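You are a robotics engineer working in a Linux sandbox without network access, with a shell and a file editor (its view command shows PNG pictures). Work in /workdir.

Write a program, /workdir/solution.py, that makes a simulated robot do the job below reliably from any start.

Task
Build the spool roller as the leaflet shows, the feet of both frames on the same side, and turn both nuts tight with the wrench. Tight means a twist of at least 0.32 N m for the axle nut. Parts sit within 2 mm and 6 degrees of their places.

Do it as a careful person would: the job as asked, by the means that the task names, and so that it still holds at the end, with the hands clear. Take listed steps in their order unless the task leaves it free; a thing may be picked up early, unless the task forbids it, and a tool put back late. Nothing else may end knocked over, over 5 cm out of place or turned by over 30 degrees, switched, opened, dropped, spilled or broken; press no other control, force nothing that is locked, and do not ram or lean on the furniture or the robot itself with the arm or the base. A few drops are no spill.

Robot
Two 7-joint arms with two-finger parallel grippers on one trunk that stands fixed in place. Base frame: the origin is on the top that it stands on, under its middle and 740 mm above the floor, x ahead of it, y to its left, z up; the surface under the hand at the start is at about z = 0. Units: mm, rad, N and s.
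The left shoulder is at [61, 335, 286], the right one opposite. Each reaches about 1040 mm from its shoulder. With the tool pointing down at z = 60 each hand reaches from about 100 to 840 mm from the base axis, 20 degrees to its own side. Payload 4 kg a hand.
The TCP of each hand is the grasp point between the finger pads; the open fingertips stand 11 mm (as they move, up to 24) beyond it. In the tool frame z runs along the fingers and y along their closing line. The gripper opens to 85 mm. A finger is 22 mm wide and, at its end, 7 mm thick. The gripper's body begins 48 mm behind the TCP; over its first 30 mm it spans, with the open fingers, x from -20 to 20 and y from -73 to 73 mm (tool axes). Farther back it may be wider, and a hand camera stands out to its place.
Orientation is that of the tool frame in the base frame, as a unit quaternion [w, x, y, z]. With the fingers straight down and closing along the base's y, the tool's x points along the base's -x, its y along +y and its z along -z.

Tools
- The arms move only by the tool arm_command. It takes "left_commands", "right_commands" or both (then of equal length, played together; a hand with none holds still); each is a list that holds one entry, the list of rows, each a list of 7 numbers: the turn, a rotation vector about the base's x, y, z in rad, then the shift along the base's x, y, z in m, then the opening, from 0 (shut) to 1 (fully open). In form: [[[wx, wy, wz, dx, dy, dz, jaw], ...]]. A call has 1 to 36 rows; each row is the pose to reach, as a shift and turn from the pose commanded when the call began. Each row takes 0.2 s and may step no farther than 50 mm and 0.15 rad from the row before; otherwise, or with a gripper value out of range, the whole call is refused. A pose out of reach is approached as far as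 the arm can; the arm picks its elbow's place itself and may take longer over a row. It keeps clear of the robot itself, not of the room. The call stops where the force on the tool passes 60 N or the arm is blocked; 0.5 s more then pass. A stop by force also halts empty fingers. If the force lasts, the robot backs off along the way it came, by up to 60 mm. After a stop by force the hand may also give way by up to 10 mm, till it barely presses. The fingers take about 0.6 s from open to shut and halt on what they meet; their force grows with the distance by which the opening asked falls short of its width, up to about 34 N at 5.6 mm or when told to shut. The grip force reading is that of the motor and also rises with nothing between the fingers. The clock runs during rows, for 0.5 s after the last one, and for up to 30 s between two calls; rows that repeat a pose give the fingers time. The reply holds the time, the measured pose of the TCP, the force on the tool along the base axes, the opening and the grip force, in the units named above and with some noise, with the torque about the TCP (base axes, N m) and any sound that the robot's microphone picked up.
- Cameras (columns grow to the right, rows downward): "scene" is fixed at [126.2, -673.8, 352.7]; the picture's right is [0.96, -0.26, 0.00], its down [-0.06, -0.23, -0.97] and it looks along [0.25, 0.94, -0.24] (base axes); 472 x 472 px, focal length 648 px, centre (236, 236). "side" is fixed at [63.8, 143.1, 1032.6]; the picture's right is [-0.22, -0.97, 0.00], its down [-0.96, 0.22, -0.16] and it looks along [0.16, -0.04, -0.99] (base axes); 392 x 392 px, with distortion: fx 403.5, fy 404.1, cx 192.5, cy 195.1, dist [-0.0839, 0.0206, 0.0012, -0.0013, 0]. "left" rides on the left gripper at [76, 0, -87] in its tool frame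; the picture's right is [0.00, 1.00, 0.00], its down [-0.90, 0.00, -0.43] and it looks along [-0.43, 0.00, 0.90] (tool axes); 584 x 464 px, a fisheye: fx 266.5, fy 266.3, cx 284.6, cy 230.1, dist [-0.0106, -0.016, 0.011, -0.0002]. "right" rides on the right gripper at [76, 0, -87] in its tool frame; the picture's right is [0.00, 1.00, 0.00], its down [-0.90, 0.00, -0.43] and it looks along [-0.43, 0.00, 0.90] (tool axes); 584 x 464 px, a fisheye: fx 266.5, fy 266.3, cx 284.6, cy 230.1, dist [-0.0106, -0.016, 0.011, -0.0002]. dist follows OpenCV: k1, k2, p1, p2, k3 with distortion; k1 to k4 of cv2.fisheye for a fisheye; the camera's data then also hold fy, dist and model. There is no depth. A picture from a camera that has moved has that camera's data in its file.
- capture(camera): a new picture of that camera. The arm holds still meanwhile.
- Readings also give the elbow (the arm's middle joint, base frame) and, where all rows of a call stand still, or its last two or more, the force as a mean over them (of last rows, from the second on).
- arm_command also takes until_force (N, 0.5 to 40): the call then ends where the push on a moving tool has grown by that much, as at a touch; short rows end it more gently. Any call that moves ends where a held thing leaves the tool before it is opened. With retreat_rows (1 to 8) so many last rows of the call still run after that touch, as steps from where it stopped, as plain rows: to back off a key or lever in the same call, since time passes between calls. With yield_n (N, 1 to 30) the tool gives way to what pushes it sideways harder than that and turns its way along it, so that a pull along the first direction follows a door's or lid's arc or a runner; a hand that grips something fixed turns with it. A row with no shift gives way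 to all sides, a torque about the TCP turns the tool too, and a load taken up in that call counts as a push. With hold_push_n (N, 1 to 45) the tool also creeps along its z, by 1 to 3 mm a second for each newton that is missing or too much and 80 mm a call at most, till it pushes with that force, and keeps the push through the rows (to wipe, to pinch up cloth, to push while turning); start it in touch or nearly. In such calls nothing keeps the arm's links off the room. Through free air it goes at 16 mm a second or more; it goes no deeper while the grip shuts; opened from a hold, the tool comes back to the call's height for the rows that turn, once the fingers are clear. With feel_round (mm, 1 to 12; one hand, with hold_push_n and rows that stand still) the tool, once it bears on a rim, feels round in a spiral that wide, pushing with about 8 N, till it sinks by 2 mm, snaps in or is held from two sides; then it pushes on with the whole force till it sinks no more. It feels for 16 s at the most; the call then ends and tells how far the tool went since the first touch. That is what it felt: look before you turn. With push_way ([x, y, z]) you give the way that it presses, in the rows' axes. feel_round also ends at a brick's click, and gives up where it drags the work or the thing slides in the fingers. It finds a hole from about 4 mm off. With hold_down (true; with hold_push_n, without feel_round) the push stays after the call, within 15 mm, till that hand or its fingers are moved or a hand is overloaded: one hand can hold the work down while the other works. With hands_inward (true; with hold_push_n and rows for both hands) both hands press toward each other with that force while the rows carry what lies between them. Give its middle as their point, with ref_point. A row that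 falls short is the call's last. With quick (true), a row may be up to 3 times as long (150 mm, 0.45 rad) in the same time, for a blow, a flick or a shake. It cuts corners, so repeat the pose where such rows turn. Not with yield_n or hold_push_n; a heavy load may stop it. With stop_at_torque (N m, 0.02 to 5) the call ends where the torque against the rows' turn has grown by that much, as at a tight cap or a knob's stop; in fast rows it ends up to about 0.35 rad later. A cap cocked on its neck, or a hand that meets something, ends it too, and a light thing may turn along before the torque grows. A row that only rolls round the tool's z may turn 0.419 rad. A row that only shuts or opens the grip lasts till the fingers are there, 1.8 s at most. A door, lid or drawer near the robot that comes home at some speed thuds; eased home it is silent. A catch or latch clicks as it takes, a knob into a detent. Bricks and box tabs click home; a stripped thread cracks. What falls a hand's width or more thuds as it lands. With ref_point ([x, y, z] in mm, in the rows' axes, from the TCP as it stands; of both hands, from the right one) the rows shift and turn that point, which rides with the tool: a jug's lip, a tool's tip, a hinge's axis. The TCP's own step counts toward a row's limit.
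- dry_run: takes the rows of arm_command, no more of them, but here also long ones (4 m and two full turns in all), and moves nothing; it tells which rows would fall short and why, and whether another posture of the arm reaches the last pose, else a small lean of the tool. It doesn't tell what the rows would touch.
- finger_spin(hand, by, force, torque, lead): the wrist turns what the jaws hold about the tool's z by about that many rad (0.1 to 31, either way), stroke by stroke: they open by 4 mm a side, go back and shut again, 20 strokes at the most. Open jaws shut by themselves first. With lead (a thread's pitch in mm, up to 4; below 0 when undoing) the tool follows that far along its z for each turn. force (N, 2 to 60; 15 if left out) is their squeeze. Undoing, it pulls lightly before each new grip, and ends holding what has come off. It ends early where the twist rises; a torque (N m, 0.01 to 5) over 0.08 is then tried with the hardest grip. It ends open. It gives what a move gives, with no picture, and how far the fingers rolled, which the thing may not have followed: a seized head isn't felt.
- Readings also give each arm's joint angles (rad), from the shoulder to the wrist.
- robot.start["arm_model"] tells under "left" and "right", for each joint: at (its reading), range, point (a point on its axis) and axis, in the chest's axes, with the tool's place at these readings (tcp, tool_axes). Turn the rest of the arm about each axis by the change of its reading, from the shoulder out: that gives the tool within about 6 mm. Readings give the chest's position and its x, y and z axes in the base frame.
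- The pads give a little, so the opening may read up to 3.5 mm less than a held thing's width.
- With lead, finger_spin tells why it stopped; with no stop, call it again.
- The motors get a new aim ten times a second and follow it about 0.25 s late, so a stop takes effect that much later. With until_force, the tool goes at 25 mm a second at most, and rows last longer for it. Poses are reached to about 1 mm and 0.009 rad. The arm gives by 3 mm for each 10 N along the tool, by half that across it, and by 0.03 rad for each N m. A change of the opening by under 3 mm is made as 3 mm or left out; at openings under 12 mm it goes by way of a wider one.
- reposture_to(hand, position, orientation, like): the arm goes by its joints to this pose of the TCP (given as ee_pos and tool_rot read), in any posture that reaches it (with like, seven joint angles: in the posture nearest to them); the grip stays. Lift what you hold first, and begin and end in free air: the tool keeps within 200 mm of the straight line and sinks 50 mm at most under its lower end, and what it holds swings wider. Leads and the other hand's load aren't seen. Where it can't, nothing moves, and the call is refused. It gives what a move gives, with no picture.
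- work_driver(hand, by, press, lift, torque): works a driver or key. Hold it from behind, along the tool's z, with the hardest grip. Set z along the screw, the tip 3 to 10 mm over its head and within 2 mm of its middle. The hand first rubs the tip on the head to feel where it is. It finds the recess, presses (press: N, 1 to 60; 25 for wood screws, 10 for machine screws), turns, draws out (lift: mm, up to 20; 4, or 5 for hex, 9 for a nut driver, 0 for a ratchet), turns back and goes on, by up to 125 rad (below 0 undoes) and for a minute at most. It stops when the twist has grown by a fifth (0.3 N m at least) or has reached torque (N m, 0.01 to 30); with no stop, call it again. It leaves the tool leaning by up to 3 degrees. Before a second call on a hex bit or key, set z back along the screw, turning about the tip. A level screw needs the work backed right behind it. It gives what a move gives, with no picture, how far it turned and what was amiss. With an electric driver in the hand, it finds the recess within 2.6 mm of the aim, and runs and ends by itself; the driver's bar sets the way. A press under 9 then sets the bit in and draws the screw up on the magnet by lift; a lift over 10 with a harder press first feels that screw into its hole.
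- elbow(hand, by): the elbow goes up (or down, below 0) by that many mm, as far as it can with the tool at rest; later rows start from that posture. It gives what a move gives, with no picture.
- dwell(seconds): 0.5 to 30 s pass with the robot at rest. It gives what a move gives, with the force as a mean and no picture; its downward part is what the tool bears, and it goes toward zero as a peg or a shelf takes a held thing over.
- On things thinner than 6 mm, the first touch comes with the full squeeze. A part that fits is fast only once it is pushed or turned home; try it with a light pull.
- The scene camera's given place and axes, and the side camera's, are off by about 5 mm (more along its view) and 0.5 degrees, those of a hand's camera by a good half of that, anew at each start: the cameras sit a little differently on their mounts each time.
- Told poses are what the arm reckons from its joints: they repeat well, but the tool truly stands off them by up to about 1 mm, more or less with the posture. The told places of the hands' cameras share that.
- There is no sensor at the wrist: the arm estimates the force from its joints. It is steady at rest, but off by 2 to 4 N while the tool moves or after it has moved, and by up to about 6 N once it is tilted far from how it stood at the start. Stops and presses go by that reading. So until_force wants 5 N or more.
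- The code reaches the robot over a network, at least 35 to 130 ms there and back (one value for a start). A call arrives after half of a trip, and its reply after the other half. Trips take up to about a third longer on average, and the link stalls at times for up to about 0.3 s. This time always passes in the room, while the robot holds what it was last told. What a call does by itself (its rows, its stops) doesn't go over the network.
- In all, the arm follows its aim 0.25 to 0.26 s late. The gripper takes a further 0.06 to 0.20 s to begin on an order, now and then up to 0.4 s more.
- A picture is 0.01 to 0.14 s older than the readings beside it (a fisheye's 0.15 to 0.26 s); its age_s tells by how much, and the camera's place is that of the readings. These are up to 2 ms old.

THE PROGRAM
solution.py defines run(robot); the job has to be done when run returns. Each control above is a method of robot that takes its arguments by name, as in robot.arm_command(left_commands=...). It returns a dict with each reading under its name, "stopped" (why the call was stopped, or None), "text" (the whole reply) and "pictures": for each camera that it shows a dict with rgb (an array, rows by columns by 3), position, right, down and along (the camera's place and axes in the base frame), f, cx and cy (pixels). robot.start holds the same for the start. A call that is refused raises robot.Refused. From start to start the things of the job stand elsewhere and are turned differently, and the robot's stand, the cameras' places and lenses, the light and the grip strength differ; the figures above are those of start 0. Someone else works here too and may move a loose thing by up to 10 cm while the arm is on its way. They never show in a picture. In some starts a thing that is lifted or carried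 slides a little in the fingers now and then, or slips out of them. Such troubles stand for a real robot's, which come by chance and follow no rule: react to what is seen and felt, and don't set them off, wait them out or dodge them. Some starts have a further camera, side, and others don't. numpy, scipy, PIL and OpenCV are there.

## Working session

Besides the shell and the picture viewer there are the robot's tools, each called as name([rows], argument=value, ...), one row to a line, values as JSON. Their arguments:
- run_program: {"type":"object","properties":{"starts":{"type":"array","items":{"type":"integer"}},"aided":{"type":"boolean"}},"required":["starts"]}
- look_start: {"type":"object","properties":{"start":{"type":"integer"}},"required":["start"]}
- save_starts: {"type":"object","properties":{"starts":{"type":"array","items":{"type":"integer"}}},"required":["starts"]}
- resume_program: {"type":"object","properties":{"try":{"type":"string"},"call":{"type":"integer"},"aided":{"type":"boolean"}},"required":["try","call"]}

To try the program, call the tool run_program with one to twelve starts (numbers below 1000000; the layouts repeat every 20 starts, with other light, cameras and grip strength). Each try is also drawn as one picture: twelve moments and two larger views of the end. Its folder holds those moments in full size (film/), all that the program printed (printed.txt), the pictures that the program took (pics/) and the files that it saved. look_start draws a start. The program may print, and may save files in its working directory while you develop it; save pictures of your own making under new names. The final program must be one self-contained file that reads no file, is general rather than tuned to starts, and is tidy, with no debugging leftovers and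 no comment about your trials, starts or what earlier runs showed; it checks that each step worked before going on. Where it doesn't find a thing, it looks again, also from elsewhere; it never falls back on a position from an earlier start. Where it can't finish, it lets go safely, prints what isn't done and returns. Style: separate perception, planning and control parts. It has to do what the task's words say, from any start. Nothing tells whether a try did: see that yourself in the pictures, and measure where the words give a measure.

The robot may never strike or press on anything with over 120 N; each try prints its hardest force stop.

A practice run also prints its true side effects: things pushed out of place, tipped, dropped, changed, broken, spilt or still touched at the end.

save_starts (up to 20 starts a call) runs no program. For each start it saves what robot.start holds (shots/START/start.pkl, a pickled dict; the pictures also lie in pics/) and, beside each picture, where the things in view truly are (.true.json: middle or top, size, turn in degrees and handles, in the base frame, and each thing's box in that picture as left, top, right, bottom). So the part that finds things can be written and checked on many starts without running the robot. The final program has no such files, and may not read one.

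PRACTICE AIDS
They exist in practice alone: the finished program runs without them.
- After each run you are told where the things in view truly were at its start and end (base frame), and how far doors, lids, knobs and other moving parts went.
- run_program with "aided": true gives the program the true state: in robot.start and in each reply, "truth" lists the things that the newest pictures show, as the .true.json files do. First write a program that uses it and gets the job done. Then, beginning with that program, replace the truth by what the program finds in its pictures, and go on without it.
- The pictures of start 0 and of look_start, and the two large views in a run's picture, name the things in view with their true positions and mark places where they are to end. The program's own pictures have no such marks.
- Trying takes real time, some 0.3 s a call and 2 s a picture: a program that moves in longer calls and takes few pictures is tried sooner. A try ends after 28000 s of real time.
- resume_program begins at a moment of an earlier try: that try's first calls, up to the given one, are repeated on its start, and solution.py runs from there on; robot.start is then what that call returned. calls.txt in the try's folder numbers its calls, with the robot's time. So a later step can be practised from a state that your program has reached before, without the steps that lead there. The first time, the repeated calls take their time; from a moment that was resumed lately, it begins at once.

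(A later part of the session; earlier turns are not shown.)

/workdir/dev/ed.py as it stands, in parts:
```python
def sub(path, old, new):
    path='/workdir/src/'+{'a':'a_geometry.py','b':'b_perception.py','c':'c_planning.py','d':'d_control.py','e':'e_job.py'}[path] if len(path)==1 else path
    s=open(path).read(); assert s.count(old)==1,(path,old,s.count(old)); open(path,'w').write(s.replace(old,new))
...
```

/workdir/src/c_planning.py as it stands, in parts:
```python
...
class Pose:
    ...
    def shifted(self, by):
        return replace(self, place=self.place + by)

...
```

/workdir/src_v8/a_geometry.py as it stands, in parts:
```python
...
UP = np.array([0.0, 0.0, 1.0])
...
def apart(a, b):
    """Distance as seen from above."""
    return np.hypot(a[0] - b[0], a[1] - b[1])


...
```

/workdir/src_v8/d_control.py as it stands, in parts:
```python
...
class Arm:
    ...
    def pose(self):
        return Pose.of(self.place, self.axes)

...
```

View /tmp/a.png

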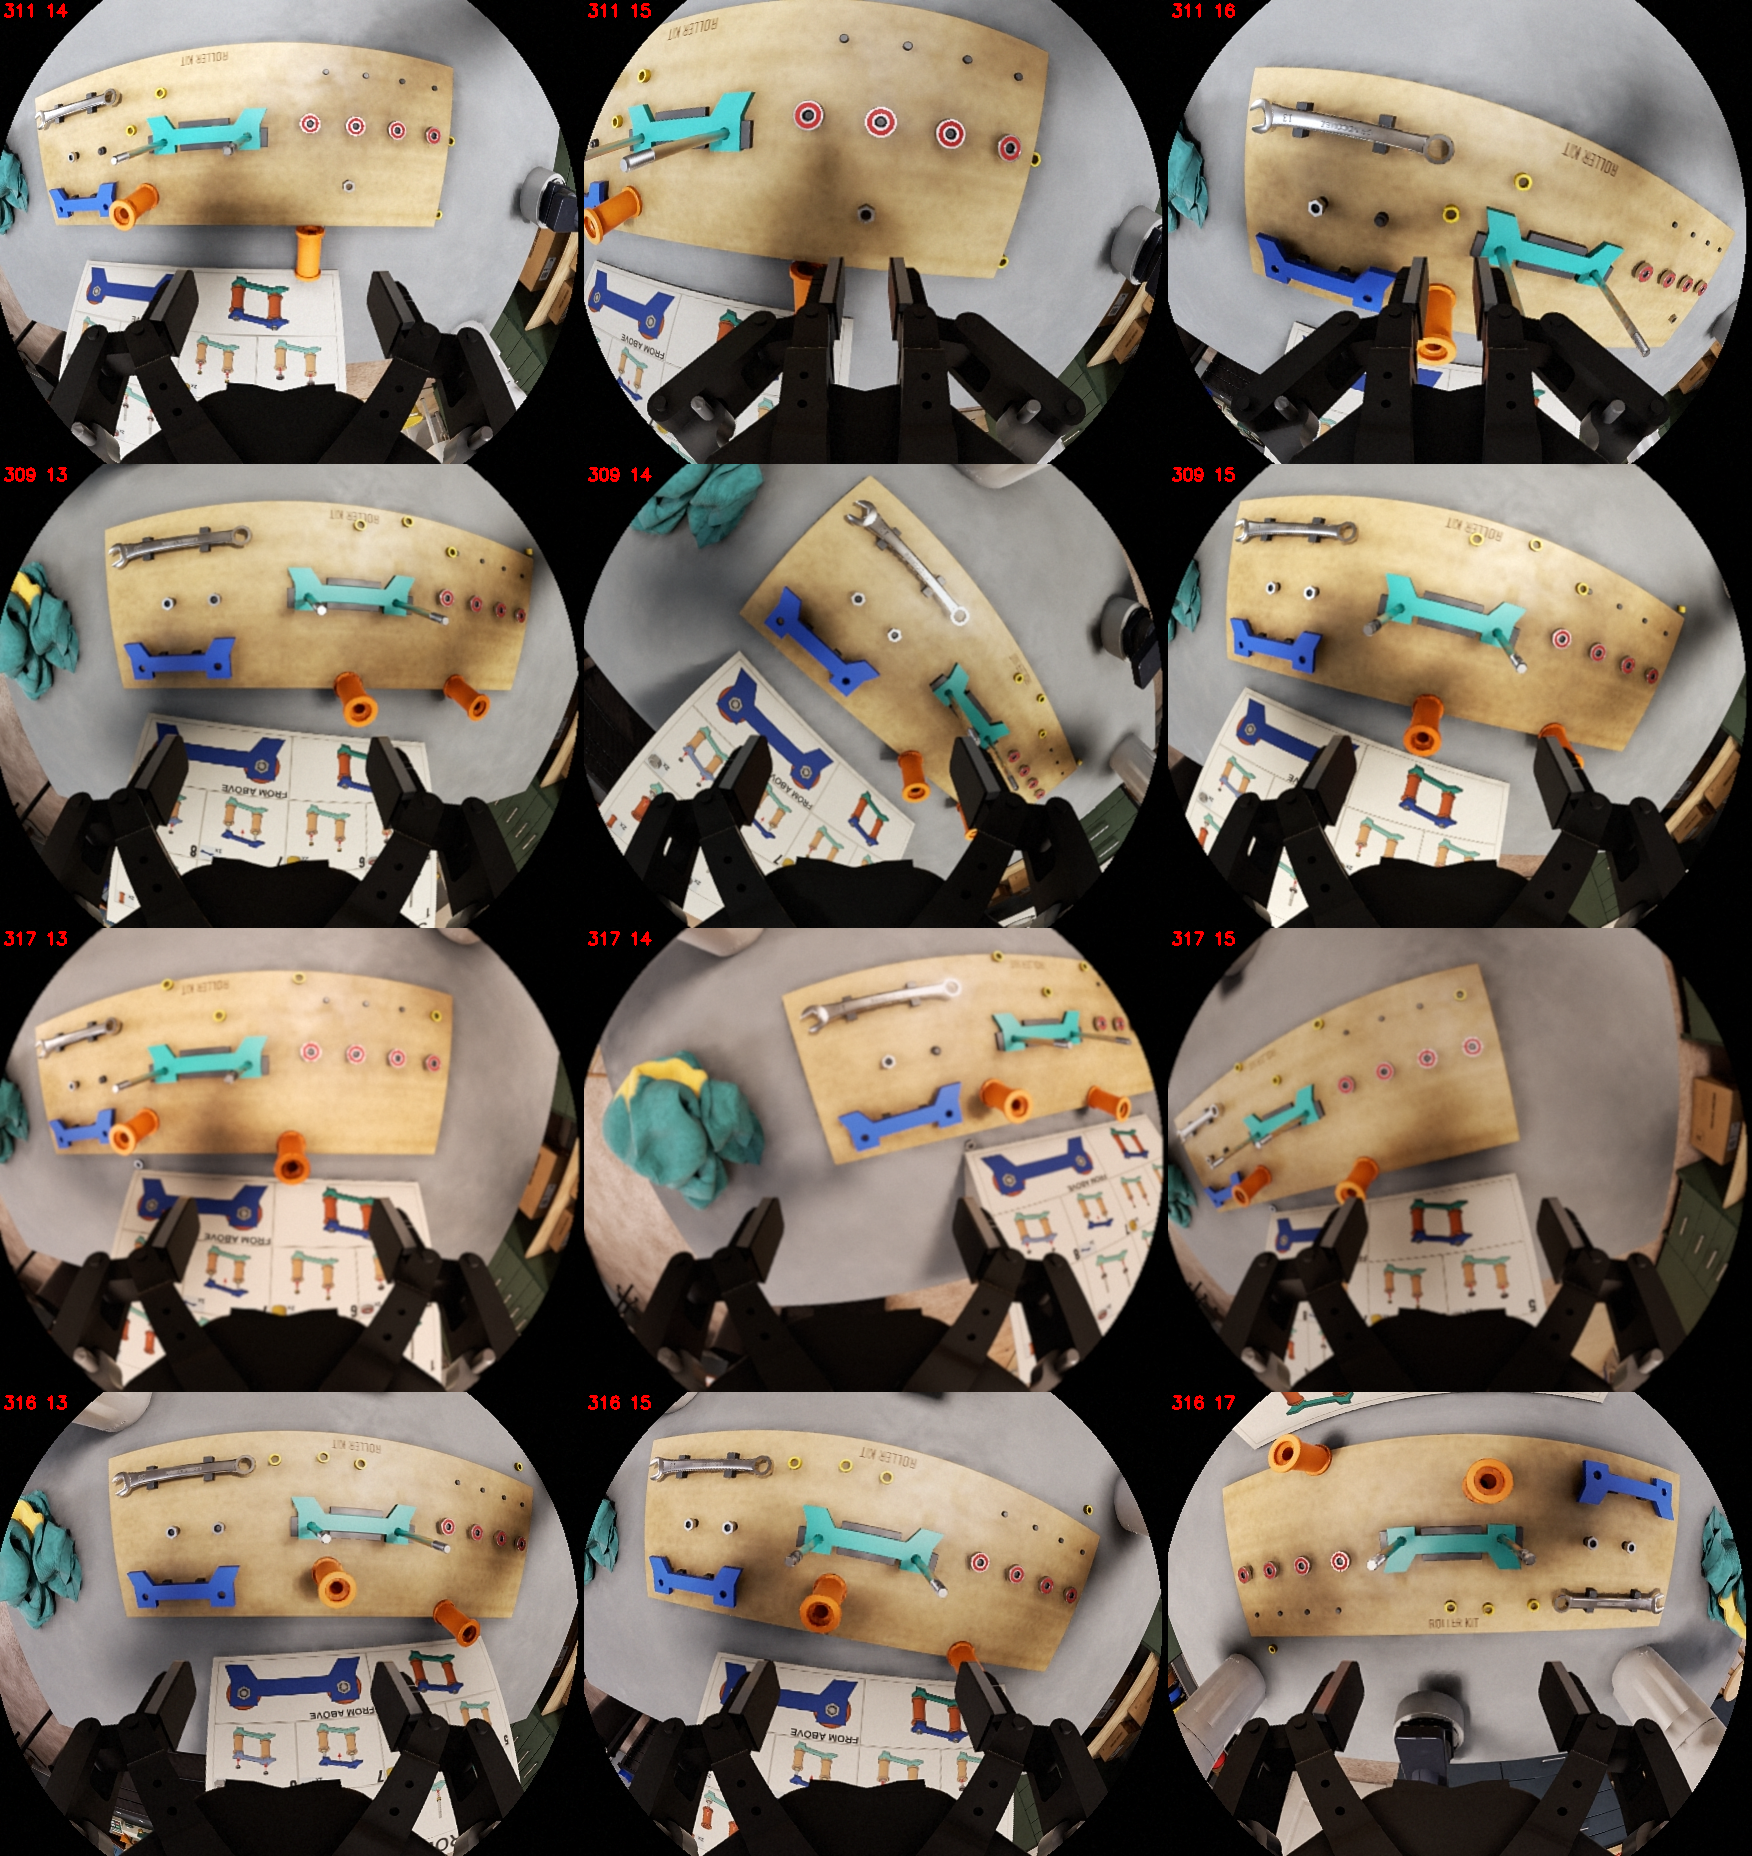

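```bash
cd /workdir; grep -n "stray" src/*.py; grep -n "1.2 \* UP" src/*.py; wc -l src/*.py; cat build.sh
```

```text
src/a_geometry.py:225:    stray: bool = False     # it has fallen or was moved, and may lean on something
src/b_perception.py:319:                yield Body(kind, middle + axes @ [0, 8, 0], axes, stray=kind is SIDE_FRAME)
src/b_perception.py:329:    return shift, shift, 6 if body.kind is SIDE_FRAME and body.stray else lift, 0, 0, 0.2 * spins
src/b_perception.py:578:        return [replace(part, stray=True) for part in search(kind, views, self.board, others, patient)
src/b_perception.py:599:            seen.stray = part.stray or apart(seen.place, part.place) > 25
src/c_planning.py:222:    """The holds of a part. A stray one has spare ones, by which to get it out of a narrow place."""
src/c_planning.py:227:            ends = [(16, 30, 2)] + [(31, kind.width, 5)] * part.stray
src/c_planning.py:236:        stations = [(92, kind.width, 0), (80, 12.5, 1), (68, 12, 2)] + [(118, 16, 4), (45, 11, 4), (26, 11, 6)] * part.stray
src/c_planning.py:240:        spares = [(21, -5, kind.width, 0, 2), (60, -9, 46, 0, 3), (50, 17.5, 28, np.pi / 2, 4)] * part.stray
src/c_planning.py:357:        may_lean = part.stray and (part.kind in LONG or relief.lift(part.corners(), 3) > 1)
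src/c_planning.py:374:        if part.stray and part.kind is SPANNER:
src/c_planning.py:461:        held, relief = replace(grasp.held, score=0.0, stray=False), self.relief()
src/c_planning.py:465:            narrow = grasp.held.stray and np.isinf(relief.room(pose, grasp.width, opening_for(grasp.width), 8)[0])
src/c_planning.py:473:                    return pose, replace(part, place=place, stray=True)
src/e_job.py:105:        scene.loose = [replace(part, stray=False) for part in scene.loose]
src/e_job.py:143:            if part.kind is kind and part.stray and kind not in LONG and part.place[2] < 40 and not scene.parts(kind):
src/e_job.py:144:                part.stray = False
src/e_job.py:253:        deeper = 2.5 * (part.stray and part.kind in LONG)       # right down to what it lies on, which is not well known
src/e_job.py:255:        if arm.place[2] < grasp.pose.place[2] + (8 if part.stray and not grasp.direct else 3):
src/e_job.py:244:            start = arm.pose.shifted(-1.2 * UP)
   291 src/a_geometry.py
   642 src/b_perception.py
   533 src/c_planning.py
   155 src/d_control.py
   652 src/e_job.py
  2273 total
#!/bin/bash
# ./build.sh [extra files...]  -> solution.py
cd /workdir
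python3 - "$@" <<'P'
import glob,sys
parts=[open(f).read().strip('\n') for f in sorted(glob.glob('src/[a-e]_*.py'))+sys.argv[1:]]
open('solution.py','w').write('\n\n\n'.join(parts)+'\n')
P
python3 -m py_compile solution.py && wc -l solution.py
```

```bash
cd /workdir; cat src/e_job.py | head -420
```

```text
# ======================================================================================
# The job
# ======================================================================================

TRIES = 10
SEATED = 2.5            # a part counts as on its seat when it is seen no higher than this
FELT_SEATED = 1.6       # or when it is felt no higher than this
PUSH_OPENINGS = {SPACER: 10.0, BEARING: 11.0, ROLLER: 23.0, SIDE_FRAME: 0.0, NUT: 11.0}
PUSH_FORCE = 38.0
PUSH_TILT = 34 * DEG    # leaning so, the fingertips reach down an axle that is longer than they are
JAW_LIFT = 1.5          # the spanner's jaw goes so far above the nut's middle, to be clear of the frame
JAW_ON = 0.8            # and stops so far short of having the nut at its bottom
TIGHT = 0.88            # the felt load at which a nut has stopped turning, about twice the twist that the task asks
PRY = 0.3               # a twist also pries the fingers open: so much is added to that load for each mm
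MOST_SWIVEL = 1.2
OVERVIEWS = [(400, -170, 340), (400, -20, 340), (400, 130, 340)]
STATIONS = [(x, -25, 312) for x in (-250, -90, 80, 220)]        # places for the camera, in the board's axes
FAR_STATIONS = [(-380, -60, 330), (-200, -170, 330), (60, -170, 330), (330, -110, 330), (330, 90, 330),
                (60, 110, 330), (-200, 110, 330)]
PROBES = np.vstack([np.zeros((1, 3)), circle(1.3, 6)[[0, 3, 1, 4, 2, 5]], circle(2.6, 10)])


class Job:
    def __init__(self, robot):
        self.scene = Scene()
        self.arms = [Arm(robot, side) for side in ("right", "left")]
        self.planner = Planner(self.scene, self.arms)
        self.grasp = None       # by which the working arm holds its part
        self.tight = []         # the nuts that the spanner has been turned on far enough

    # ---------------------------------------------------------------- getting about

    def travel(self, goal, opening=None):
        arm = self.arm
        try:
            route = self.planner.route(arm, goal, arm.width if opening is None else opening)
            if opening is not None:
                if arm.place[2] < TRAVEL_FLOOR + 15:        # the fingers keep their opening till they are clear
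                    top = max(k for k, pose in enumerate(route) if k == 0 or apart(pose.place, arm.place) < 0.5)
                    arm.move(route[:top + 1])
                    route = route[top:]
                arm.opening = opening
            arm.move(route)
        except Trouble:
            self.planner.shunned.append(goal)
            raise

    def rest(self, arm):
        goal = arm.limb.rest()
        if self.scene.frame:
            arm.move(self.planner.route(arm, goal, arm.width))
        else:
            lifted = arm.pose.at(max(arm.place[2], OVERVIEWS[0][2]))
            arm.move(line(arm.pose, lifted) + arm.limb.swing(lifted, arm.roll, goal))
        arm.resting = True
        if abs(arm.swivel) > MOST_SWIVEL:
            with contextlib.suppress(arm.robot.Refused):
                arm.square_shoulder()

    def use(self, arm):
        for other in self.arms:
            if other is not arm and not other.resting:
                self.rest(other)
        self.arm, arm.resting = arm, False
        if self.scene.frame and not arm.calibrated:
            self.calibrate([])

    def look_from(self, eye, arms, yaw=None):
        arm, pose = self.planner.lookout(arms, eye, yaw)
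        self.use(arm)
        self.travel(pose, None if arm.held else FULLY_OPEN)
        return arm.look()

    def station(self, place):
        return at_height(self.scene.board.to_world(place), place[2])

    # ---------------------------------------------------------------- finding things

    def survey(self, arm):
        """Finds the board, the leaflet and the parts."""
        scene, views = self.scene, []
        self.use(arm)
        if abs(arm.swivel) > MOST_SWIVEL:
            self.rest(arm)
            self.use(arm)
        arm.opening = FULLY_OPEN
        arm.go(arm.pose.at(max(arm.place[2], OVERVIEWS[0][2])), ROW_SHIFT)
        for roll, higher in ((320 * DEG, 0), (250 * DEG, 90), (160 * DEG, 90)):
            for place in sorted(np.array(OVERVIEWS) + higher * UP, key=lambda place: apart(place, arm.place)):
                arm.move(arm.limb.swing(arm.pose, arm.roll, Pose(place, heading(place - arm.limb.shoulder) + roll)))
                views.append(arm.look())
            if scene.find_frame(views):
                break
        else:
            raise Trouble("the axle frame was not found")
        scene.leaflet = find_leaflet(views, scene.board)
        for kind in (ROLLER, SIDE_FRAME):
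            scene.find_parts(kind, views)
        stations = self.calibrate(views)
        scene.leaflet = find_leaflet(views[-3:] + stations, scene.board) or scene.leaflet
        scene.loose = []
        for kind in (ROLLER, SIDE_FRAME, BEARING, SPANNER, NUT, SPACER):
            scene.find_parts(kind, stations)
        scene.loose = [replace(part, stray=False) for part in scene.loose]

    def calibrate(self, views):
        """Looks along the board and at the frame from all sides to learn how the camera sits; gives the former views."""
        arm, scene = self.arm, self.scene
        arm.calibrated = True
        eyes = [self.station(place) for place in STATIONS]
        eyes = eyes if apart(eyes[0], arm.place) < apart(eyes[-1], arm.place) else eyes[::-1]
        stations = [self.look_from(eye, [arm], scene.board.yaw + np.pi / 2) for eye in eyes]
        views = views + stations
        rolls = [(5.6, 165, 0), (4.2, 200, 40), (2.7, 165, 0), (1.3, 200, 30)]
        for roll, z, aside in rolls if arm.roll > np.pi else rolls[::-1]:
            yaw = heading(scene.frame.place - arm.limb.shoulder) + roll
            self.travel(Pose(at_height(scene.frame.place + aside * way(yaw), z), yaw))
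            views.append(arm.look())
        frame, board = calibrate(arm.mount, views, [scene.frame, scene.board], scene.bodies()[2:])
        scene.move_frame(frame)
        scene.board = board
        return stations

    def look_for(self, kind, count, stations, near, again=False):
        """Looks from these stations, the nearest first, till so many loose parts of a kind are known.

        When it looks again, it does so from the other side and with more patience."""
        scene = self.scene
        for eye in sorted(map(self.station, stations), key=lambda eye: apart(eye, near)):
            if len(scene.parts(kind)) < count:
                with contextlib.suppress(NoRoom):       # a far station may be out of reach
                    view = self.look_from(eye, self.arms, scene.board.yaw + (-90 if again else 90) * DEG)
                    scene.follow_rollers(view)
                    scene.find_parts(kind, [view], again)

    def find_part(self, kind, near):
        """The loose part of a kind that is nearest to a place; where none is known, the hands look about for one."""
        scene = self.scene
        self.look_for(kind, 1, STATIONS, near)
        self.look_for(kind, 1, FAR_STATIONS, near)
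        for part in sorted(scene.doubted, key=lambda part: -part.score):
            if part.kind is kind and part.stray and kind not in LONG and part.place[2] < 40 and not scene.parts(kind):
                part.stray = False
                with contextlib.suppress(NoRoom):
                    self.look_for(kind, int(self.rake(part)), STATIONS, part.place)
        self.look_for(kind, 1, STATIONS + FAR_STATIONS, near, again=True)
        if not scene.parts(kind):
            raise Trouble(f"no {kind.name} was found")
        return min(scene.parts(kind), key=lambda part: apart(part.place, near))

    def find_frame_again(self):
        for higher in (0, 80):
            if self.scene.find_frame([self.look_from(self.station((x, -25, 330 + higher)), [self.arm]) for x in (-70, 70)]):
                return
        raise Trouble("the axle frame is not to be seen")

    def inspect(self, seat):
        """How far above its seat a part sits on the axle, or None if there is none."""
        scene, arm = self.scene, self.arm
        if seat.kind in (NUT, SPACER) and seat.place[2] > 40:
            return self.feel_top(seat)
        for aside in (None, 70 * DEG, 70 * DEG):
            place = seat.carried_by(scene.frame).place
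            if aside is None and apart(arm.place, place) < 15 and apart(arm.pose.to_world(CAMERA_PLACE), place) > 60:
                view = arm.look()
            else:
                yaw = arm.pose.yaw + (aside or 0)
                view = self.look_from(at_height(place - 95 * way(yaw), 252), [arm], yaw)
            height = scene.height_over(seat, view) if scene.refit_frame(view, [seat.carried_by(scene.frame)]) else None
            if height is not None:
                return height
        return None

    def lies_beside(self, seat, height):
        """Whether a part that fell lies next to its axle, where the fingertips would feel it as well."""
        if seat.kind is not SPACER:
            return seat.kind is NUT and height < 3      # it does not go down its thread by itself
        place = seat.carried_by(self.scene.frame).place
        self.look_for(SPACER, self.scene.due(SPACER), STATIONS, place)
        return any(np.linalg.norm(part.place - place) < 25 for part in self.scene.parts(SPACER))

    def feel_top(self, seat):
        """The same for small parts high on the axle, which do not show well: the fingertips touch them, astride it."""
        top, opening = seat.carried_by(self.scene.frame).place + seat.kind.height / 2 * UP, PUSH_OPENINGS[seat.kind]
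        arm, goal = self.planner.spinning(top) if seat.kind is NUT else self.planner.pushing(top, opening, 0)
        self.reach_over(arm, goal, opening)
        arm.touch(goal.shifted(-5 * UP), 6, 18)
        height = arm.place[2] - goal.place[2]
        self.leave_push()
        return height if height > -3 else None

    # ---------------------------------------------------------------- taking and laying down

    def take(self, kind, near, seat=None):
        """Takes the part of a kind that is nearest to a place, after a fresh look at it from above."""
        scene, planner = self.scene, self.planner
        for _ in range(6):
            part = self.find_part(kind, near)
            near, grasp = part.place, planner.grasp(part, seat and seat.carried_by(scene.frame))
            self.use(grasp.arm)
            self.travel(planner.over(grasp), opening_for(grasp.width))
            view = self.arm.look()
            scene.follow_rollers(view)
            part = scene.look_again(part, view)
            if part is None:
                planner.shunned.append(grasp.pose)
                continue
            near, grasp = part.place, planner.grasp(part, seat and seat.carried_by(scene.frame))
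            pose = self.arm.pose
            if grasp.arm is self.arm and apart(grasp.pose.place, pose.place) < 12 \
                    and np.hypot(wrap(grasp.pose.yaw - pose.yaw), grasp.pose.tilt - pose.tilt) < 20 * DEG:
                return self.pick(part, grasp)
        raise Trouble(f"the {kind.name} could not be taken")

    def fetch(self, kind, seat):
        """Takes a part so that it can go on its seat; one that lies badly is first put in a better place."""
        near = seat.carried_by(self.scene.frame).place      # a part that fell close by must go before it is built over
        self.look_for(kind, self.scene.due(kind), STATIONS, near)
        for _ in range(5):
            self.take(kind, near, seat)
            if self.grasp.direct:
                return
            self.lay_down()
            near = self.arm.place
        raise Trouble(f"the {kind.name} could not be stood up")

    def make_room(self, place):
        """Moves a roller away that crowds this place; else gives up the part there, so that it is looked for anew."""
        scene = self.scene
        if any(1 < apart(roller.place, place) < 130 for roller in scene.parts(ROLLER)):
            self.take(ROLLER, place)
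            self.lay_down()
        else:
            for part in [part for part in scene.loose if apart(part.place, place) <= 1]:
                scene.give_up(part)

    def rake(self, part):
        """Drags a part that may stand on edge, lean or lie in a corner into the open; tells whether it was felt there."""
        arm, pose, shift = self.planner.raking(part)
        self.reach_over(arm, pose, 0)
        felt = arm.touch(pose.shifted(-4 * UP), 6, 24)
        if felt:
            start = arm.pose.shifted(-1.2 * UP)
            arm.follow(line(start, start.shifted(shift), 3), until_force=12)
        self.clear_axle()
        return felt

    def pick(self, part, grasp):
        arm = self.arm
        arm.opening = opening_for(grasp.width)
        arm.go(grasp.pose.at(arm.place[2]))
        deeper = 2.5 * (part.stray and part.kind in LONG)       # right down to what it lies on, which is not well known
        arm.touch(grasp.pose.shifted(-deeper * UP), 10, 3 + deeper)
        if arm.place[2] < grasp.pose.place[2] + (8 if part.stray and not grasp.direct else 3):
            arm.grip(0)
            if -3.5 < arm.width - grasp.width < 2.5 or (arm.width > 5 and not part.upright):
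                gripped = squared_up(part, arm.pose.yaw, arm.width) if part.kind in SMALL and not part.upright else part
                arm.held = gripped.within(arm.pose)
                arm.held.place[1] = grasp.held.place[1]
                self.grasp = replace(grasp, held=arm.held, width=grasp.width if part.upright else arm.width)
                self.scene.take(part)
                arm.rise(16, 8)
                return
            arm.release()
        self.planner.shunned.append(grasp.pose)
        self.scene.give_up(part)
        raise Trouble(f"the fingers missed the {part.kind.name}")

    def lay_down(self):
        pose, part = self.planner.laying_down(self.grasp)
        self.put(pose, part)

    def put(self, pose, part):
        """Lowers the held part till it touches, near this pose, and lets it go."""
        arm = self.arm
        self.travel(pose.at(pose.place[2] + LOOK_FLOOR - BOARD_TOP))
        arm.touch(pose.shifted(-2 * UP), 6)
        if arm.place[2] > pose.place[2] + 12:
            self.planner.shunned.append(pose)
            raise Trouble(f"something is in the way of the {part.kind.name}")
        arm.release()
        self.scene.loose.append(part)
        arm.rise(45, 12)

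    # ---------------------------------------------------------------- mounting

    def hover(self, seat):
        """Holds the part over the axles, looks at both, and gives the pose that has it on its seat."""
        arm, scene = self.arm, self.scene
        for _ in range(2):
            goal = self.planner.seating(self.grasp, seat.carried_by(scene.frame))
            self.travel(self.sunk(goal, AXLE_TIP - TRAVEL_FLOOR))
            view = arm.look()
            if scene.refit_frame(view, [arm.held.carried_by(view.hand[0])]):
                arm.held = scene.in_hand(arm.held, view)
                target = seat.carried_by(scene.frame)
                turn_by = wrap(target.yaw - arm.held.carried_by(goal).yaw) * (seat.kind is SIDE_FRAME)
                return Pose.putting(arm.held.place, target.place, goal.yaw + turn_by, goal.tilt)
            self.find_frame_again()
        raise Trouble("the axle frame is not where it was")

    def depth(self, pose):
        """How far below the axles' tips the held part reaches at this pose."""
        return AXLE_TIP - pose.to_world(self.arm.held.place)[2] + self.arm.held.kind.height / 2

    def sunk(self, pose, depth):
        return pose.shifted((self.depth(pose) - depth) * UP)

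    def feel_for(self, goal, below):
        """Lowers the held part to a pose, trying round about till it gets so far below; gives that pose, or None."""
        arm = self.arm
        for probe in PROBES:
            trial = goal.shifted(turn_z(goal.yaw) @ probe)
            arm.go(trial.shifted(6 * UP))
            arm.go(trial.shifted(3 * UP))       # the felt force jumps as the arm turns from rising to sinking
            arm.touch(trial.shifted(-(below + 4) * UP), 7, 7)
            if arm.place[2] < goal.place[2] - below:
                return trial
            arm.rise(3)
        return None

    def feel_tip(self, on_tip):
        """Touches the axle's tip with the held part's rim; gives the pose at the height that this proves."""
        arm, aside = self.arm, on_tip.shifted(4.5 * on_tip.axes[:, 1])
        arm.go(aside.shifted(4 * UP))
        if not arm.touch(aside.shifted(-8.5 * UP), 7, 13):
            raise Trouble(f"the {arm.held.kind.name} did not meet the axle")
        on_tip = on_tip.at(arm.place[2])
        arm.rise(3)
        return on_tip

    def thread_on(self, seat):
        """Puts the held part on its axle and lets it go there."""
        arm, kind = self.arm, seat.kind
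        goal = self.hover(seat)
        on_tip = self.sunk(goal, 0)
        start = self.feel_for(self.feel_tip(on_tip), 0.8) if kind in (BEARING, NUT) else self.feel_for(on_tip, 7)
        if kind is BEARING:         # it grips the axle, maybe unfelt: the fingers only start it, and never draw it back
            if start is None:
                arm.go(on_tip.at(arm.place[2]))
            arm.press(arm.aimed if start else on_tip, 20)
        elif start is None:
            raise Trouble(f"the {kind.name} does not go on the axle")
        elif kind is NUT:           # one long stroke starts it on the thread
            arm.nudge(-1.3 * UP)
            arm.spin(arm.roll - UNWOUND)
        else:
            goal = start.at(goal.place[2])
            arm.touch(goal.at(max(goal.place[2] - 4, LOWEST_OVER_AXLE)), 8, 10)
            if kind is ROLLER and arm.place[2] > goal.place[2] + 3.5:
                arm.rise(3)
                if self.feel_for(goal.shifted(6 * UP), 2.5) is None:
                    raise Trouble("the roller does not go on its bearing")
        arm.release()
        self.clear_axle()

    def clear_axle(self):
        arm = self.arm
        arm.rise(max(TRAVEL_FLOOR - arm.pose.lowest(hand_points(0, round(arm.width))[0]), 0), 25)

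    def reach_over(self, arm, goal, opening):
        """Brings the fingertips over an axle, straight above a pose."""
        self.use(arm)
        self.travel(goal.shifted((TRAVEL_FLOOR - goal.lowest(hand_points(0, round(opening))[0])) * UP), opening)

    def run_down(self, seat, height):
        """Spins a nut down from so high till it is snug."""
        part = seat.carried_by(self.scene.frame)
        for _ in range(5):
            arm, goal = self.planner.spinning(part.place + (height - 1.2) * UP)
            self.reach_over(arm, goal, opening_for(NUT.width))
            arm.touch(goal, 10, 0)
            snug = arm.spin_down(2 * np.pi * max(height, 0) / THREAD_PITCH + 4)
            self.leave_push()
            height = self.feel_top(seat)
            if height is None:
                raise Trouble("the nut is not on its thread")
            if snug and height < FELT_SEATED + 0.5:
                return
        raise Trouble("the nut does not go down to the frame")

    def push(self, goal, force, height):
        """Pushes a part from so high down to a hard stop at this pose; tells how far above that it stayed."""
        height = self.arm.press(goal, force, height)
        if height > 1 and force == PUSH_FORCE:      # a tight fit: go on from a load that is already there
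            self.arm.nudge(-6 * UP)
            height = self.arm.press(goal, force, height)
        return height

    def push_home(self, seat, height):
        """Pushes a part down with the fingertips astride the axle; tells how far above its seat it was felt to stay."""
        part = seat.carried_by(self.scene.frame)
        opening, top = PUSH_OPENINGS[seat.kind], part.place + part.kind.height / 2 * UP
        force = PUSH_FORCE if seat.kind is BEARING else 15
        short = max(LOWEST_OVER_AXLE - finger_reach(opening) - top[2], 0)       # by which an upright hand falls short
        if not short or height > short + 25:
            arm, goal = self.planner.pushing(top + short * UP, opening, 0)
            tip = goal.shifted((AXLE_TIP - top[2] - short) * UP)
            proud = top[2] + height - AXLE_TIP
            self.reach_over(arm, goal, 0 if proud > -3 else opening)
            if proud > -3:      # shut fingers bring it level with the tip
                self.push(tip, force, proud)
                arm.go(tip.shifted(4 * UP))
                arm.grip(opening)
                height -= proud
            arm.go(tip.shifted(2.5 * UP))
            height = short + (arm.press(goal, force, height - short, False) if short else self.push(goal, force, height))
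            self.leave_push()
        if short and height <= short + 25:
            arm, goal = self.planner.pushing(top, opening, PUSH_TILT)
            self.reach_over(arm, goal, opening + 12)
            arm.go(goal.shifted((height + 14) * UP))
            arm.grip(opening)
            height = self.push(goal, force, height)
            self.leave_push()
        return height

    def leave_push(self):
        """The fingers open first: under load they may have folded in on the axle."""
```

```bash
cd /workdir; cat > dev/f100.py <<'P'
from ed import *
sub('b','seen.stray = part.stray or apart(seen.place, part.place) > 25','seen.stray = bool(part.stray or apart(seen.place, part.place) > 25)')
sub('e','start = arm.pose.shifted(-1.2 * UP)','start = arm.pose.shifted(-2.6 * UP)')
P
cd dev; python3 f100.py; cd ..; grep -n "\[patient\]\|\[again\]\|\] \* \|) \* (" src/*.py | cut -c1-200; sed -n 420,660p src/e_job.py
```

```text
src/a_geometry.py:91:        self.offsets = np.r_[np.sum(sides[:, :2] * self.outline, axis=1), high, -low]
src/a_geometry.py:117:        points, tangents = starts[edge] + part[:, None] * spans[edge], unit(spans[edge])
src/a_geometry.py:141:            box((-36, 36), (-14, 4), (-4, 4)), Prism(foot, -4, 4), Prism(foot[::-1] * [-1, 1], -4, 4)]
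src/b_perception.py:81:        return self.centre + self.focal * local[..., :2] * scale[..., None]
src/b_perception.py:173:    profile = view.sample(colour, pixels[:, None] + steps[:, None] * normals[:, None])
src/b_perception.py:180:    strength = np.clip(peak / CLEAR_EDGE, 0, 1) * (level > LEAST_LEVEL.get(colour, -np.inf))
src/b_perception.py:182:    return Edges(view, points, normals, pixels + shift[:, None] * normals, strength,
src/b_perception.py:197:        x -= np.linalg.solve(slopes.T @ (trust[:, None] * slopes) + np.eye(len(x)), slopes.T @ (trust * misses) + x)
src/b_perception.py:223:    glare = np.clip(np.median(misses), -1, 0) * (body.kind is NUT)      # a bright nut looks larger
src/b_perception.py:345:    view = max(views, key=lambda v: v.shows(spacer.place[None], others)[0] * unit(v.eye - spacer.place)[2])
src/b_perception.py:360:    profiles = view.sample(NUT_ON_FRAME.colour, view.project(top + radii[:, None, None] * ring))
src/b_perception.py:396:    found, least = [], LEAST_MATCH.get(kind, (0.55, 0.45))[patient]
src/b_perception.py:420:    places = {floor: eye + (part.place - eye) * (floor + above - eye[2]) / (part.place[2] - eye[2]) for floor in (0.0, BOARD_TOP)}
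src/b_perception.py:468:        points.append(a.eye + from_a[good] * distance[good, None])
src/c_planning.py:227:            ends = [(16, 30, 2)] + [(31, kind.width, 5)] * part.stray
src/c_planning.py:236:        stations = [(92, kind.width, 0), (80, 12.5, 1), (68, 12, 2)] + [(118, 16, 4), (45, 11, 4), (26, 11, 6)] * part.stray
src/c_planning.py:240:        spares = [(21, -5, kind.width, 0, 2), (60, -9, 46, 0, 3), (50, 17.5, 28, np.pi / 2, 4)] * part.stray
src/c_planning.py:254:    along = held.to_world(np.linspace(-0.5, 0.5, 17)[:, None] * held.kind.height * UP)
src/c_planning.py:456:                    options += [(cost, pose)] * bool(cost < np.inf)
src/d_control.py:67:            self.play([rows[0] * k / lead_in for k in range(1, lead_in)] + rows, **options)
src/d_control.py:107:            self.follow([goal.at(self.place[2])] * 2, until_force=force)
src/d_control.py:136:        self.follow([pose] * 2)
src/e_job.py:298:                turn_by = wrap(target.yaw - arm.held.carried_by(goal).yaw) * (seat.kind is SIDE_FRAME)
src/e_job.py:526:                self.planner.shunned += [on] * (not shown)
src/e_job.py:602:            self.tight += [seat] * bool(tight)
        """The fingers open first: under load they may have folded in on the axle."""
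        self.arm.grip(min(self.arm.width + 12, FULLY_OPEN))
        self.clear_axle()

    def centre_roller(self, seat):
        """Pinches the top of a roller from two sides, which sets it straight round its axle."""
        top = at_height(seat.carried_by(self.scene.frame).place, 86)
        for yaw in self.scene.frame.yaw + np.array([45, 135]) * DEG:
            arm, goal = self.planner.pinching(top, ROLLER.width, yaw)
            self.reach_over(arm, goal, ROLLER.width + 16)
            arm.touch(goal, 10, 0)
            arm.grip(0)
            arm.release()
            self.clear_axle()

    def send_home(self, seat, height):
        """Gets a part that is on the axle, so high over its seat, down onto it."""
        if seat.kind is NUT:
            self.run_down(seat, height)
        elif seat.kind in (BEARING, ROLLER) or height > SEATED:
            height = self.push_home(seat, height)
            if FELT_SEATED < height < 9 and seat.kind in (BEARING, ROLLER) and seat.place[2] > 40:
                self.centre_roller(seat)
                height = self.push_home(seat, height)
            if not -2.5 < height < FELT_SEATED:
                raise Trouble(f"the {seat.kind.name} is not down on its seat")

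    def mount(self, seat):
        """Gets one part onto its seat, whatever comes between."""
        height = None
        for _ in range(TRIES):
            if height is None:
                if not self.attempt(self.fetch, seat.kind, seat):
                    continue
                started = self.attempt(self.thread_on, seat)
                height = self.inspect(seat)
                if height is not None and not started and self.lies_beside(seat, height):
                    height = None
                if height is None and started and seat.kind is BEARING:     # it may sit askew on the tip
                    self.attempt(self.push_home, seat, AXLE_TIP + BEARING.height - seat.carried_by(self.scene.frame).place[2])
                    height = self.inspect(seat)
            if height is not None:
                if self.attempt(self.send_home, seat, height):
                    self.scene.mounted.append(seat)
                    return
                height = self.inspect(seat)
        raise Trouble(f"a {seat.kind.name} could not be mounted")

    def attempt(self, step, *arguments):
        """Tells whether a step worked; if not, the hand is free again."""
        try:
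            step(*arguments)
            return True
        except Trouble as trouble:
            self.recover(trouble)
            return False

    def recover(self, trouble):
        print(f"Trying again: {trouble}.")
        for _ in range(3):
            try:
                self.free_hand()
                if isinstance(trouble, NoRoom) and trouble.place is not None:
                    self.make_room(trouble.place)
                return
            except Trouble as further:
                print(f"Trying again: {further}.")
        raise trouble

    def free_hand(self):
        if self.arm.held:
            self.lay_down()
        else:
            self.arm.release()
            self.clear_axle()

    # ---------------------------------------------------------------- tightening

    @staticmethod
    def jaw_seat(nut):
        """The spanner with its jaw on a nut."""
        return replace(nut, kind=SPANNER, place=nut.place + JAW_LIFT * UP)

    def jaw_pose(self, nut, back, aside=0.0):
        """The pose that has the jaw so far short of a nut, and open along the nut's x."""
        held, tilt = self.arm.held, self.grasp.pose.tilt
        yaw = nut.yaw - held.carried_by(Pose(nut.place, 0, tilt)).yaw
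        return Pose.putting(held.place, nut.to_world([-back, aside, JAW_LIFT]), yaw, tilt)

    def look_at_jaw(self):
        """A view, the spanner as it shows there, and whether it does."""
        arm = self.arm
        view = arm.look()
        seen = spanner_in_hand(self.grasp.held, view)
        arm.held = seen or arm.held
        return view, arm.held.carried_by(view.hand[0]), seen is not None

    def line_up(self, seat):
        """Holds the jaw over the way onto a nut, square to its flats; gives the side frame and, in its axes, the nut."""
        scene = self.scene
        for _ in range(8):
            on = self.planner.seating(self.grasp, self.jaw_seat(seat).carried_by(scene.frame))
            approach = self.grasp.held.carried_by(on).yaw
            self.travel(self.sunk(on.shifted(-JAW_CLEAR * way(approach)), AXLE_TIP - TRAVEL_FLOOR - SAG[SPANNER]))
            view, jaw, shown = self.look_at_jaw()
            if not shown or np.linalg.norm(self.arm.held.place - self.grasp.held.place) > 4.5:
                self.planner.shunned += [on] * (not shown)
                raise Trouble("the spanner has moved in the fingers")
            if not scene.refit_frame(view, [jaw]):
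                self.find_frame_again()
                continue
            nut, top = nut_on_frame(seat.carried_by(scene.frame), view, [jaw]), scene.follow_top(view, [jaw])
            if nut is None or top.score < 0.45:
                self.planner.shunned.append(on)
                continue
            askew = wrap(nut.yaw - approach, FLAT)
            seat.axes = turn_z(nut.yaw - scene.frame.yaw)
            if abs(askew) < 5 * DEG:
                return top, replace(nut, axes=turn_z(approach + askew)).within(top)
        raise Trouble("the nut's flats could not be made out")

    def follow_nut(self, top, nut, back):
        """The side frame as it is seen now, and whether the nut on it is so far out in front of the jaw."""
        view, jaw, shown = self.look_at_jaw()
        top = self.scene.follow_top(view, [jaw], top)
        miss = jaw.to_local(nut.carried_by(top).place) - [back, 0, -JAW_LIFT]
        return top, top.score > 0.4 and np.all(abs(miss) < [2.2, 2.2 if shown else 4.5, 3.2])

    def slide_on(self, top, nut, aside):
        """Slides the jaw onto a nut, watching that the work is not pushed away instead; tells whether it went on."""
        arm = self.arm
        arm.go(self.jaw_pose(nut.carried_by(top), JAW_CLEAR), 6)
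        top, _ = self.follow_nut(top, nut, JAW_CLEAR)
        stations = {back: self.jaw_pose(nut.carried_by(top), back, aside) for back in (17, 11, 6, JAW_ON)}
        arm.go(stations.pop(17))
        for back, pose in stations.items():
            arm.follow(line(arm.aimed, pose, 1.4), until_force=10)
            if not self.follow_nut(top, nut, back)[1]:
                self.planner.shunned.append(pose)
                return False
        return True

    def stroke(self, top, nut):
        """Pulls the spanner till the nut is tight or the stroke ends, and eases off; tells whether it is tight."""
        arm, start, pivot, step = self.arm, self.arm.aimed, nut.carried_by(top).place, 0.025
        room, _ = self.planner.pull(self.grasp, start, pivot, self.planner.relief(axle=pivot))
        unloaded = arm.twist_at(start) / 2 + PRY * arm.width        # the twist that is felt at rest is half chance
        seen, tight = top, False
        for count, angle in enumerate(np.arange(step, max(room, 0.3 * STROKE), step)):
            load = arm.twist_at(start.turned(-angle, pivot)) + PRY * arm.width - unloaded
            if load > TIGHT or count % 4 == 3:
                seen, on_nut = self.follow_nut(seen, nut, JAW_ON)
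                dragged = wrap(top.yaw - seen.yaw) > 4 * DEG        # the board takes no more twist than this
                tight = on_nut and load > TIGHT * (0.7 if dragged else 1)
                if load > TIGHT or dragged or not on_nut:
                    break
        arm.move([start.turned(0.05 + 0.07 * load - angle, pivot)])     # into the middle of the jaw's play
        return tight

    def draw_off(self, top, nut):
        """Draws the jaw off the nut. While a twist is left it clings and the work comes along: then it is eased anew."""
        arm, eased, pivot = self.arm, self.arm.aimed, nut.carried_by(top).place
        out = -way(arm.held.carried_by(eased).yaw)
        top, _ = self.follow_nut(top, nut, JAW_ON)
        farthest = max(pivot @ out, nut.carried_by(top).place @ out) + 2
        for further in np.array([0, 2, -2, 4, -4, 1]) * DEG:
            start = eased.turned(further, pivot)
            arm.move(line(arm.aimed, start, 2))
            for by in (3.5, 7.5, 12.5, JAW_CLEAR):
                arm.move(line(arm.aimed, start.shifted(by * out), 2))
                top, _ = self.follow_nut(top, nut, JAW_ON + by)
                if nut.carried_by(top).place @ out > farthest:
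                    break
            else:
                return
        arm.move(line(arm.aimed, eased.shifted(JAW_CLEAR * out), 2))

    def tighten(self, seat):
        """Turns a nut with the spanner's jaw, stroke by stroke, till it is tight."""
        for aside in (0, 0.5, -0.5) * 4:
            top, nut = self.line_up(seat)
            tight = self.slide_on(top, nut, aside) and self.stroke(top, nut)
            self.tight += [seat] * bool(tight)
            self.draw_off(top, nut)
            if tight:
                return
        raise Trouble("the nut did not get tight")

    def tighten_both(self):
        """Tightens the nuts that are not tight yet, and sees to it that the spanner is put away."""
        nuts = [part for part in self.scene.mounted if part.kind is NUT and part not in self.tight]
        if nuts:
            self.fetch(SPANNER, self.jaw_seat(nuts[0]))
        elif not self.scene.parts(SPANNER):
            self.take(SPANNER, self.arm.place)
        for nut in nuts:
            self.tighten(nut)
        if self.arm.held:
            self.lay_down()

    # ---------------------------------------------------------------- all of it

    def build(self):
        if not any(self.attempt(self.survey, arm) for arm in self.arms * 2):
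            raise Trouble("the kit could not be surveyed")
        for kind, z, places in STEPS:
            for x in places:
                self.mount(self.scene.seat(kind, z, x))
        if not any(self.attempt(self.tighten_both) for _ in range(TRIES)):
            raise Trouble("the work with the spanner could not be finished")

    def withdraw(self):
        """Lets go of what the hand still holds and takes the arms out of the way."""
        for _ in range(3):
            try:
                if self.arm.held:
                    self.lay_down()
                for arm in self.arms:
                    if not arm.resting:
                        self.rest(arm)
                return
            except (Trouble, self.arm.robot.Refused) as trouble:
                print(f"While withdrawing: {trouble}.")


def run(robot):
    job = Job(robot)
    try:
        job.build()
        print("The spool roller is built and both nuts are tight.")
    except (Trouble, robot.Refused) as trouble:
        print(f"Not done: {trouble}.")
    job.withdraw()
```

```bash
cd /workdir; ./build.sh; cd dev; (timeout 280 python3 mock.py 16 9 | cut -c1-400 > /tmp/m1.txt 2>&1 &) ; CHAOS=1 timeout 280 python3 mock.py 5 3 2>&1 | cut -c1-400 > /tmp/m2.txt; sleep 5; cat /tmp/m1.txt; echo ------; cat /tmp/m2.txt
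```

```text
2279 solution.py
== layout 16
The spool roller is built and both nuts are tight.
   r:spac h-0.1 r:spac h0.2 r:bear h91.7 r:bear h91.4 l:roll h0.7 l:roll h0.7 l:bear/-8 h28.8 r:bear h29.1 r:spac/-8 r:spac/-24 r:side h1.0 l:nut l:nut l:span
   t 1113 calls 550 pics 106 cpu 78 [[26, 34, 65, 96, 104, 112, 120], [26, 34, 65, 96, 104, 112, 120]] {0: np.float64(1.0), 1: np.float64(1.0)}
== layout 9
The spool roller is built and both nuts are tight.
   r:spac h0.1 r:spac h0.3 r:bear h91.5 r:bear h91.6 r:roll h0.4 r:roll h0.3 r:bear h28.9 r:bear h29.1 r:spac r:spac* r:spac* r:spac r:side h0.6 l:nut l:nut l:span
   t 1145 calls 567 pics 107 cpu 87 [[26, 34, 65, 96, 104, 112, 120], [26, 34, 65, 96, 104, 112, 120]] {0: np.float64(1.0), 1: np.float64(1.0)}
------
== layout 5
   ~ moved spacer
   ~ moved bearing
   ~ moved nut
   !! hits board Pose(place=array([ 305.28, -140.01,   46.9 ]), yaw=np.float64(-2.088816058154079), tilt=np.float64(-0.00023468628621610925)) t 484
Trying again: the fingers missed the nut.
   ~ slip nut
Trying again: the nut slipped out of the fingers.
The spool roller is built and both nuts are tight.
   r:spac h0.3 r:spac h0.3 r:bear h91.2 r:bear h91.2 r:roll* r:roll*/48 r:roll h0.8 r:roll h0.6 r:bear h28.7 r:bear h29.1 r:spac r:spac/-8 r:side h0.5 r:nut r:nut l:nut l:nut l:span
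   t 1205 calls 603 pics 115 cpu 97 [[26, 34, 65, 96, 104, 112, 120], [26, 34, 65, 96, 104, 112, 120]] {0: np.float64(1.0), 1: np.float64(1.0)}
== layout 3
   ~ slip roller
Trying again: the roller slipped out of the fingers.
   ~ slip roller
Trying again: the roller slipped out of the fingers.
   ~ slip roller
Trying again: the roller slipped out of the fingers.
   ~ slip roller
Trying again: the roller slipped out of the fingers.
   ~ moved bearing
   !! hits board Pose(place=array([240.09, 327.98,  44.17]), yaw=np.float64(-1.5710310684152644), tilt=np.float64(-0.0004031869440447646)) t 486
Trying again: the fingers missed the bearing.
   ~ slip bearing
Trying again: the bearing slipped out of the fingers.
   ~ moved spacer
The spool roller is built and both nuts are tight.
   r:spac h0.2 r:spac h-0.1 r:bear h91.5 r:bear h91.2 r:roll h- h- h- r:roll h0.3 r:roll* r:roll*/48 r:roll h- h- h- r:roll h- h- h- r:roll h- h- h- r:roll h0.3 r:bear h28.6 r:bear r:bear/-8 h- h- h- r:bear h28.7 r:spac r:spac r:side h0.6 r:nut l:nut l:span
   t 1343 calls 676 pics 138 cpu 108 [[26, 34, 65, 96, 104, 112, 120], [26, 34, 65, 96, 104, 112, 120]] {0: np.float64(1.0), 1: np.float64(1.0)}
```

```bash
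cd /workdir; rm -rf src_v9; cp -r src src_v9; ./build.sh; grep -n -i "open(\|pickle\|truth\|debug\|TODO\|savez\|imwrite\|import " solution.py; python3 -m pyflakes solution.py 2>&1 | head; awk 'length>125' solution.py | wc -l; cp solution.py solution_v9.py
```

```text
2279 solution.py
6:import contextlib
7:import itertools
8:from dataclasses import dataclass, field, replace
9:from functools import cached_property, lru_cache
11:import cv2
12:import numpy as np
13:from scipy import ndimage
14:from scipy.spatial.transform import Rotation
python3.13: No module named pyflakes
18
```

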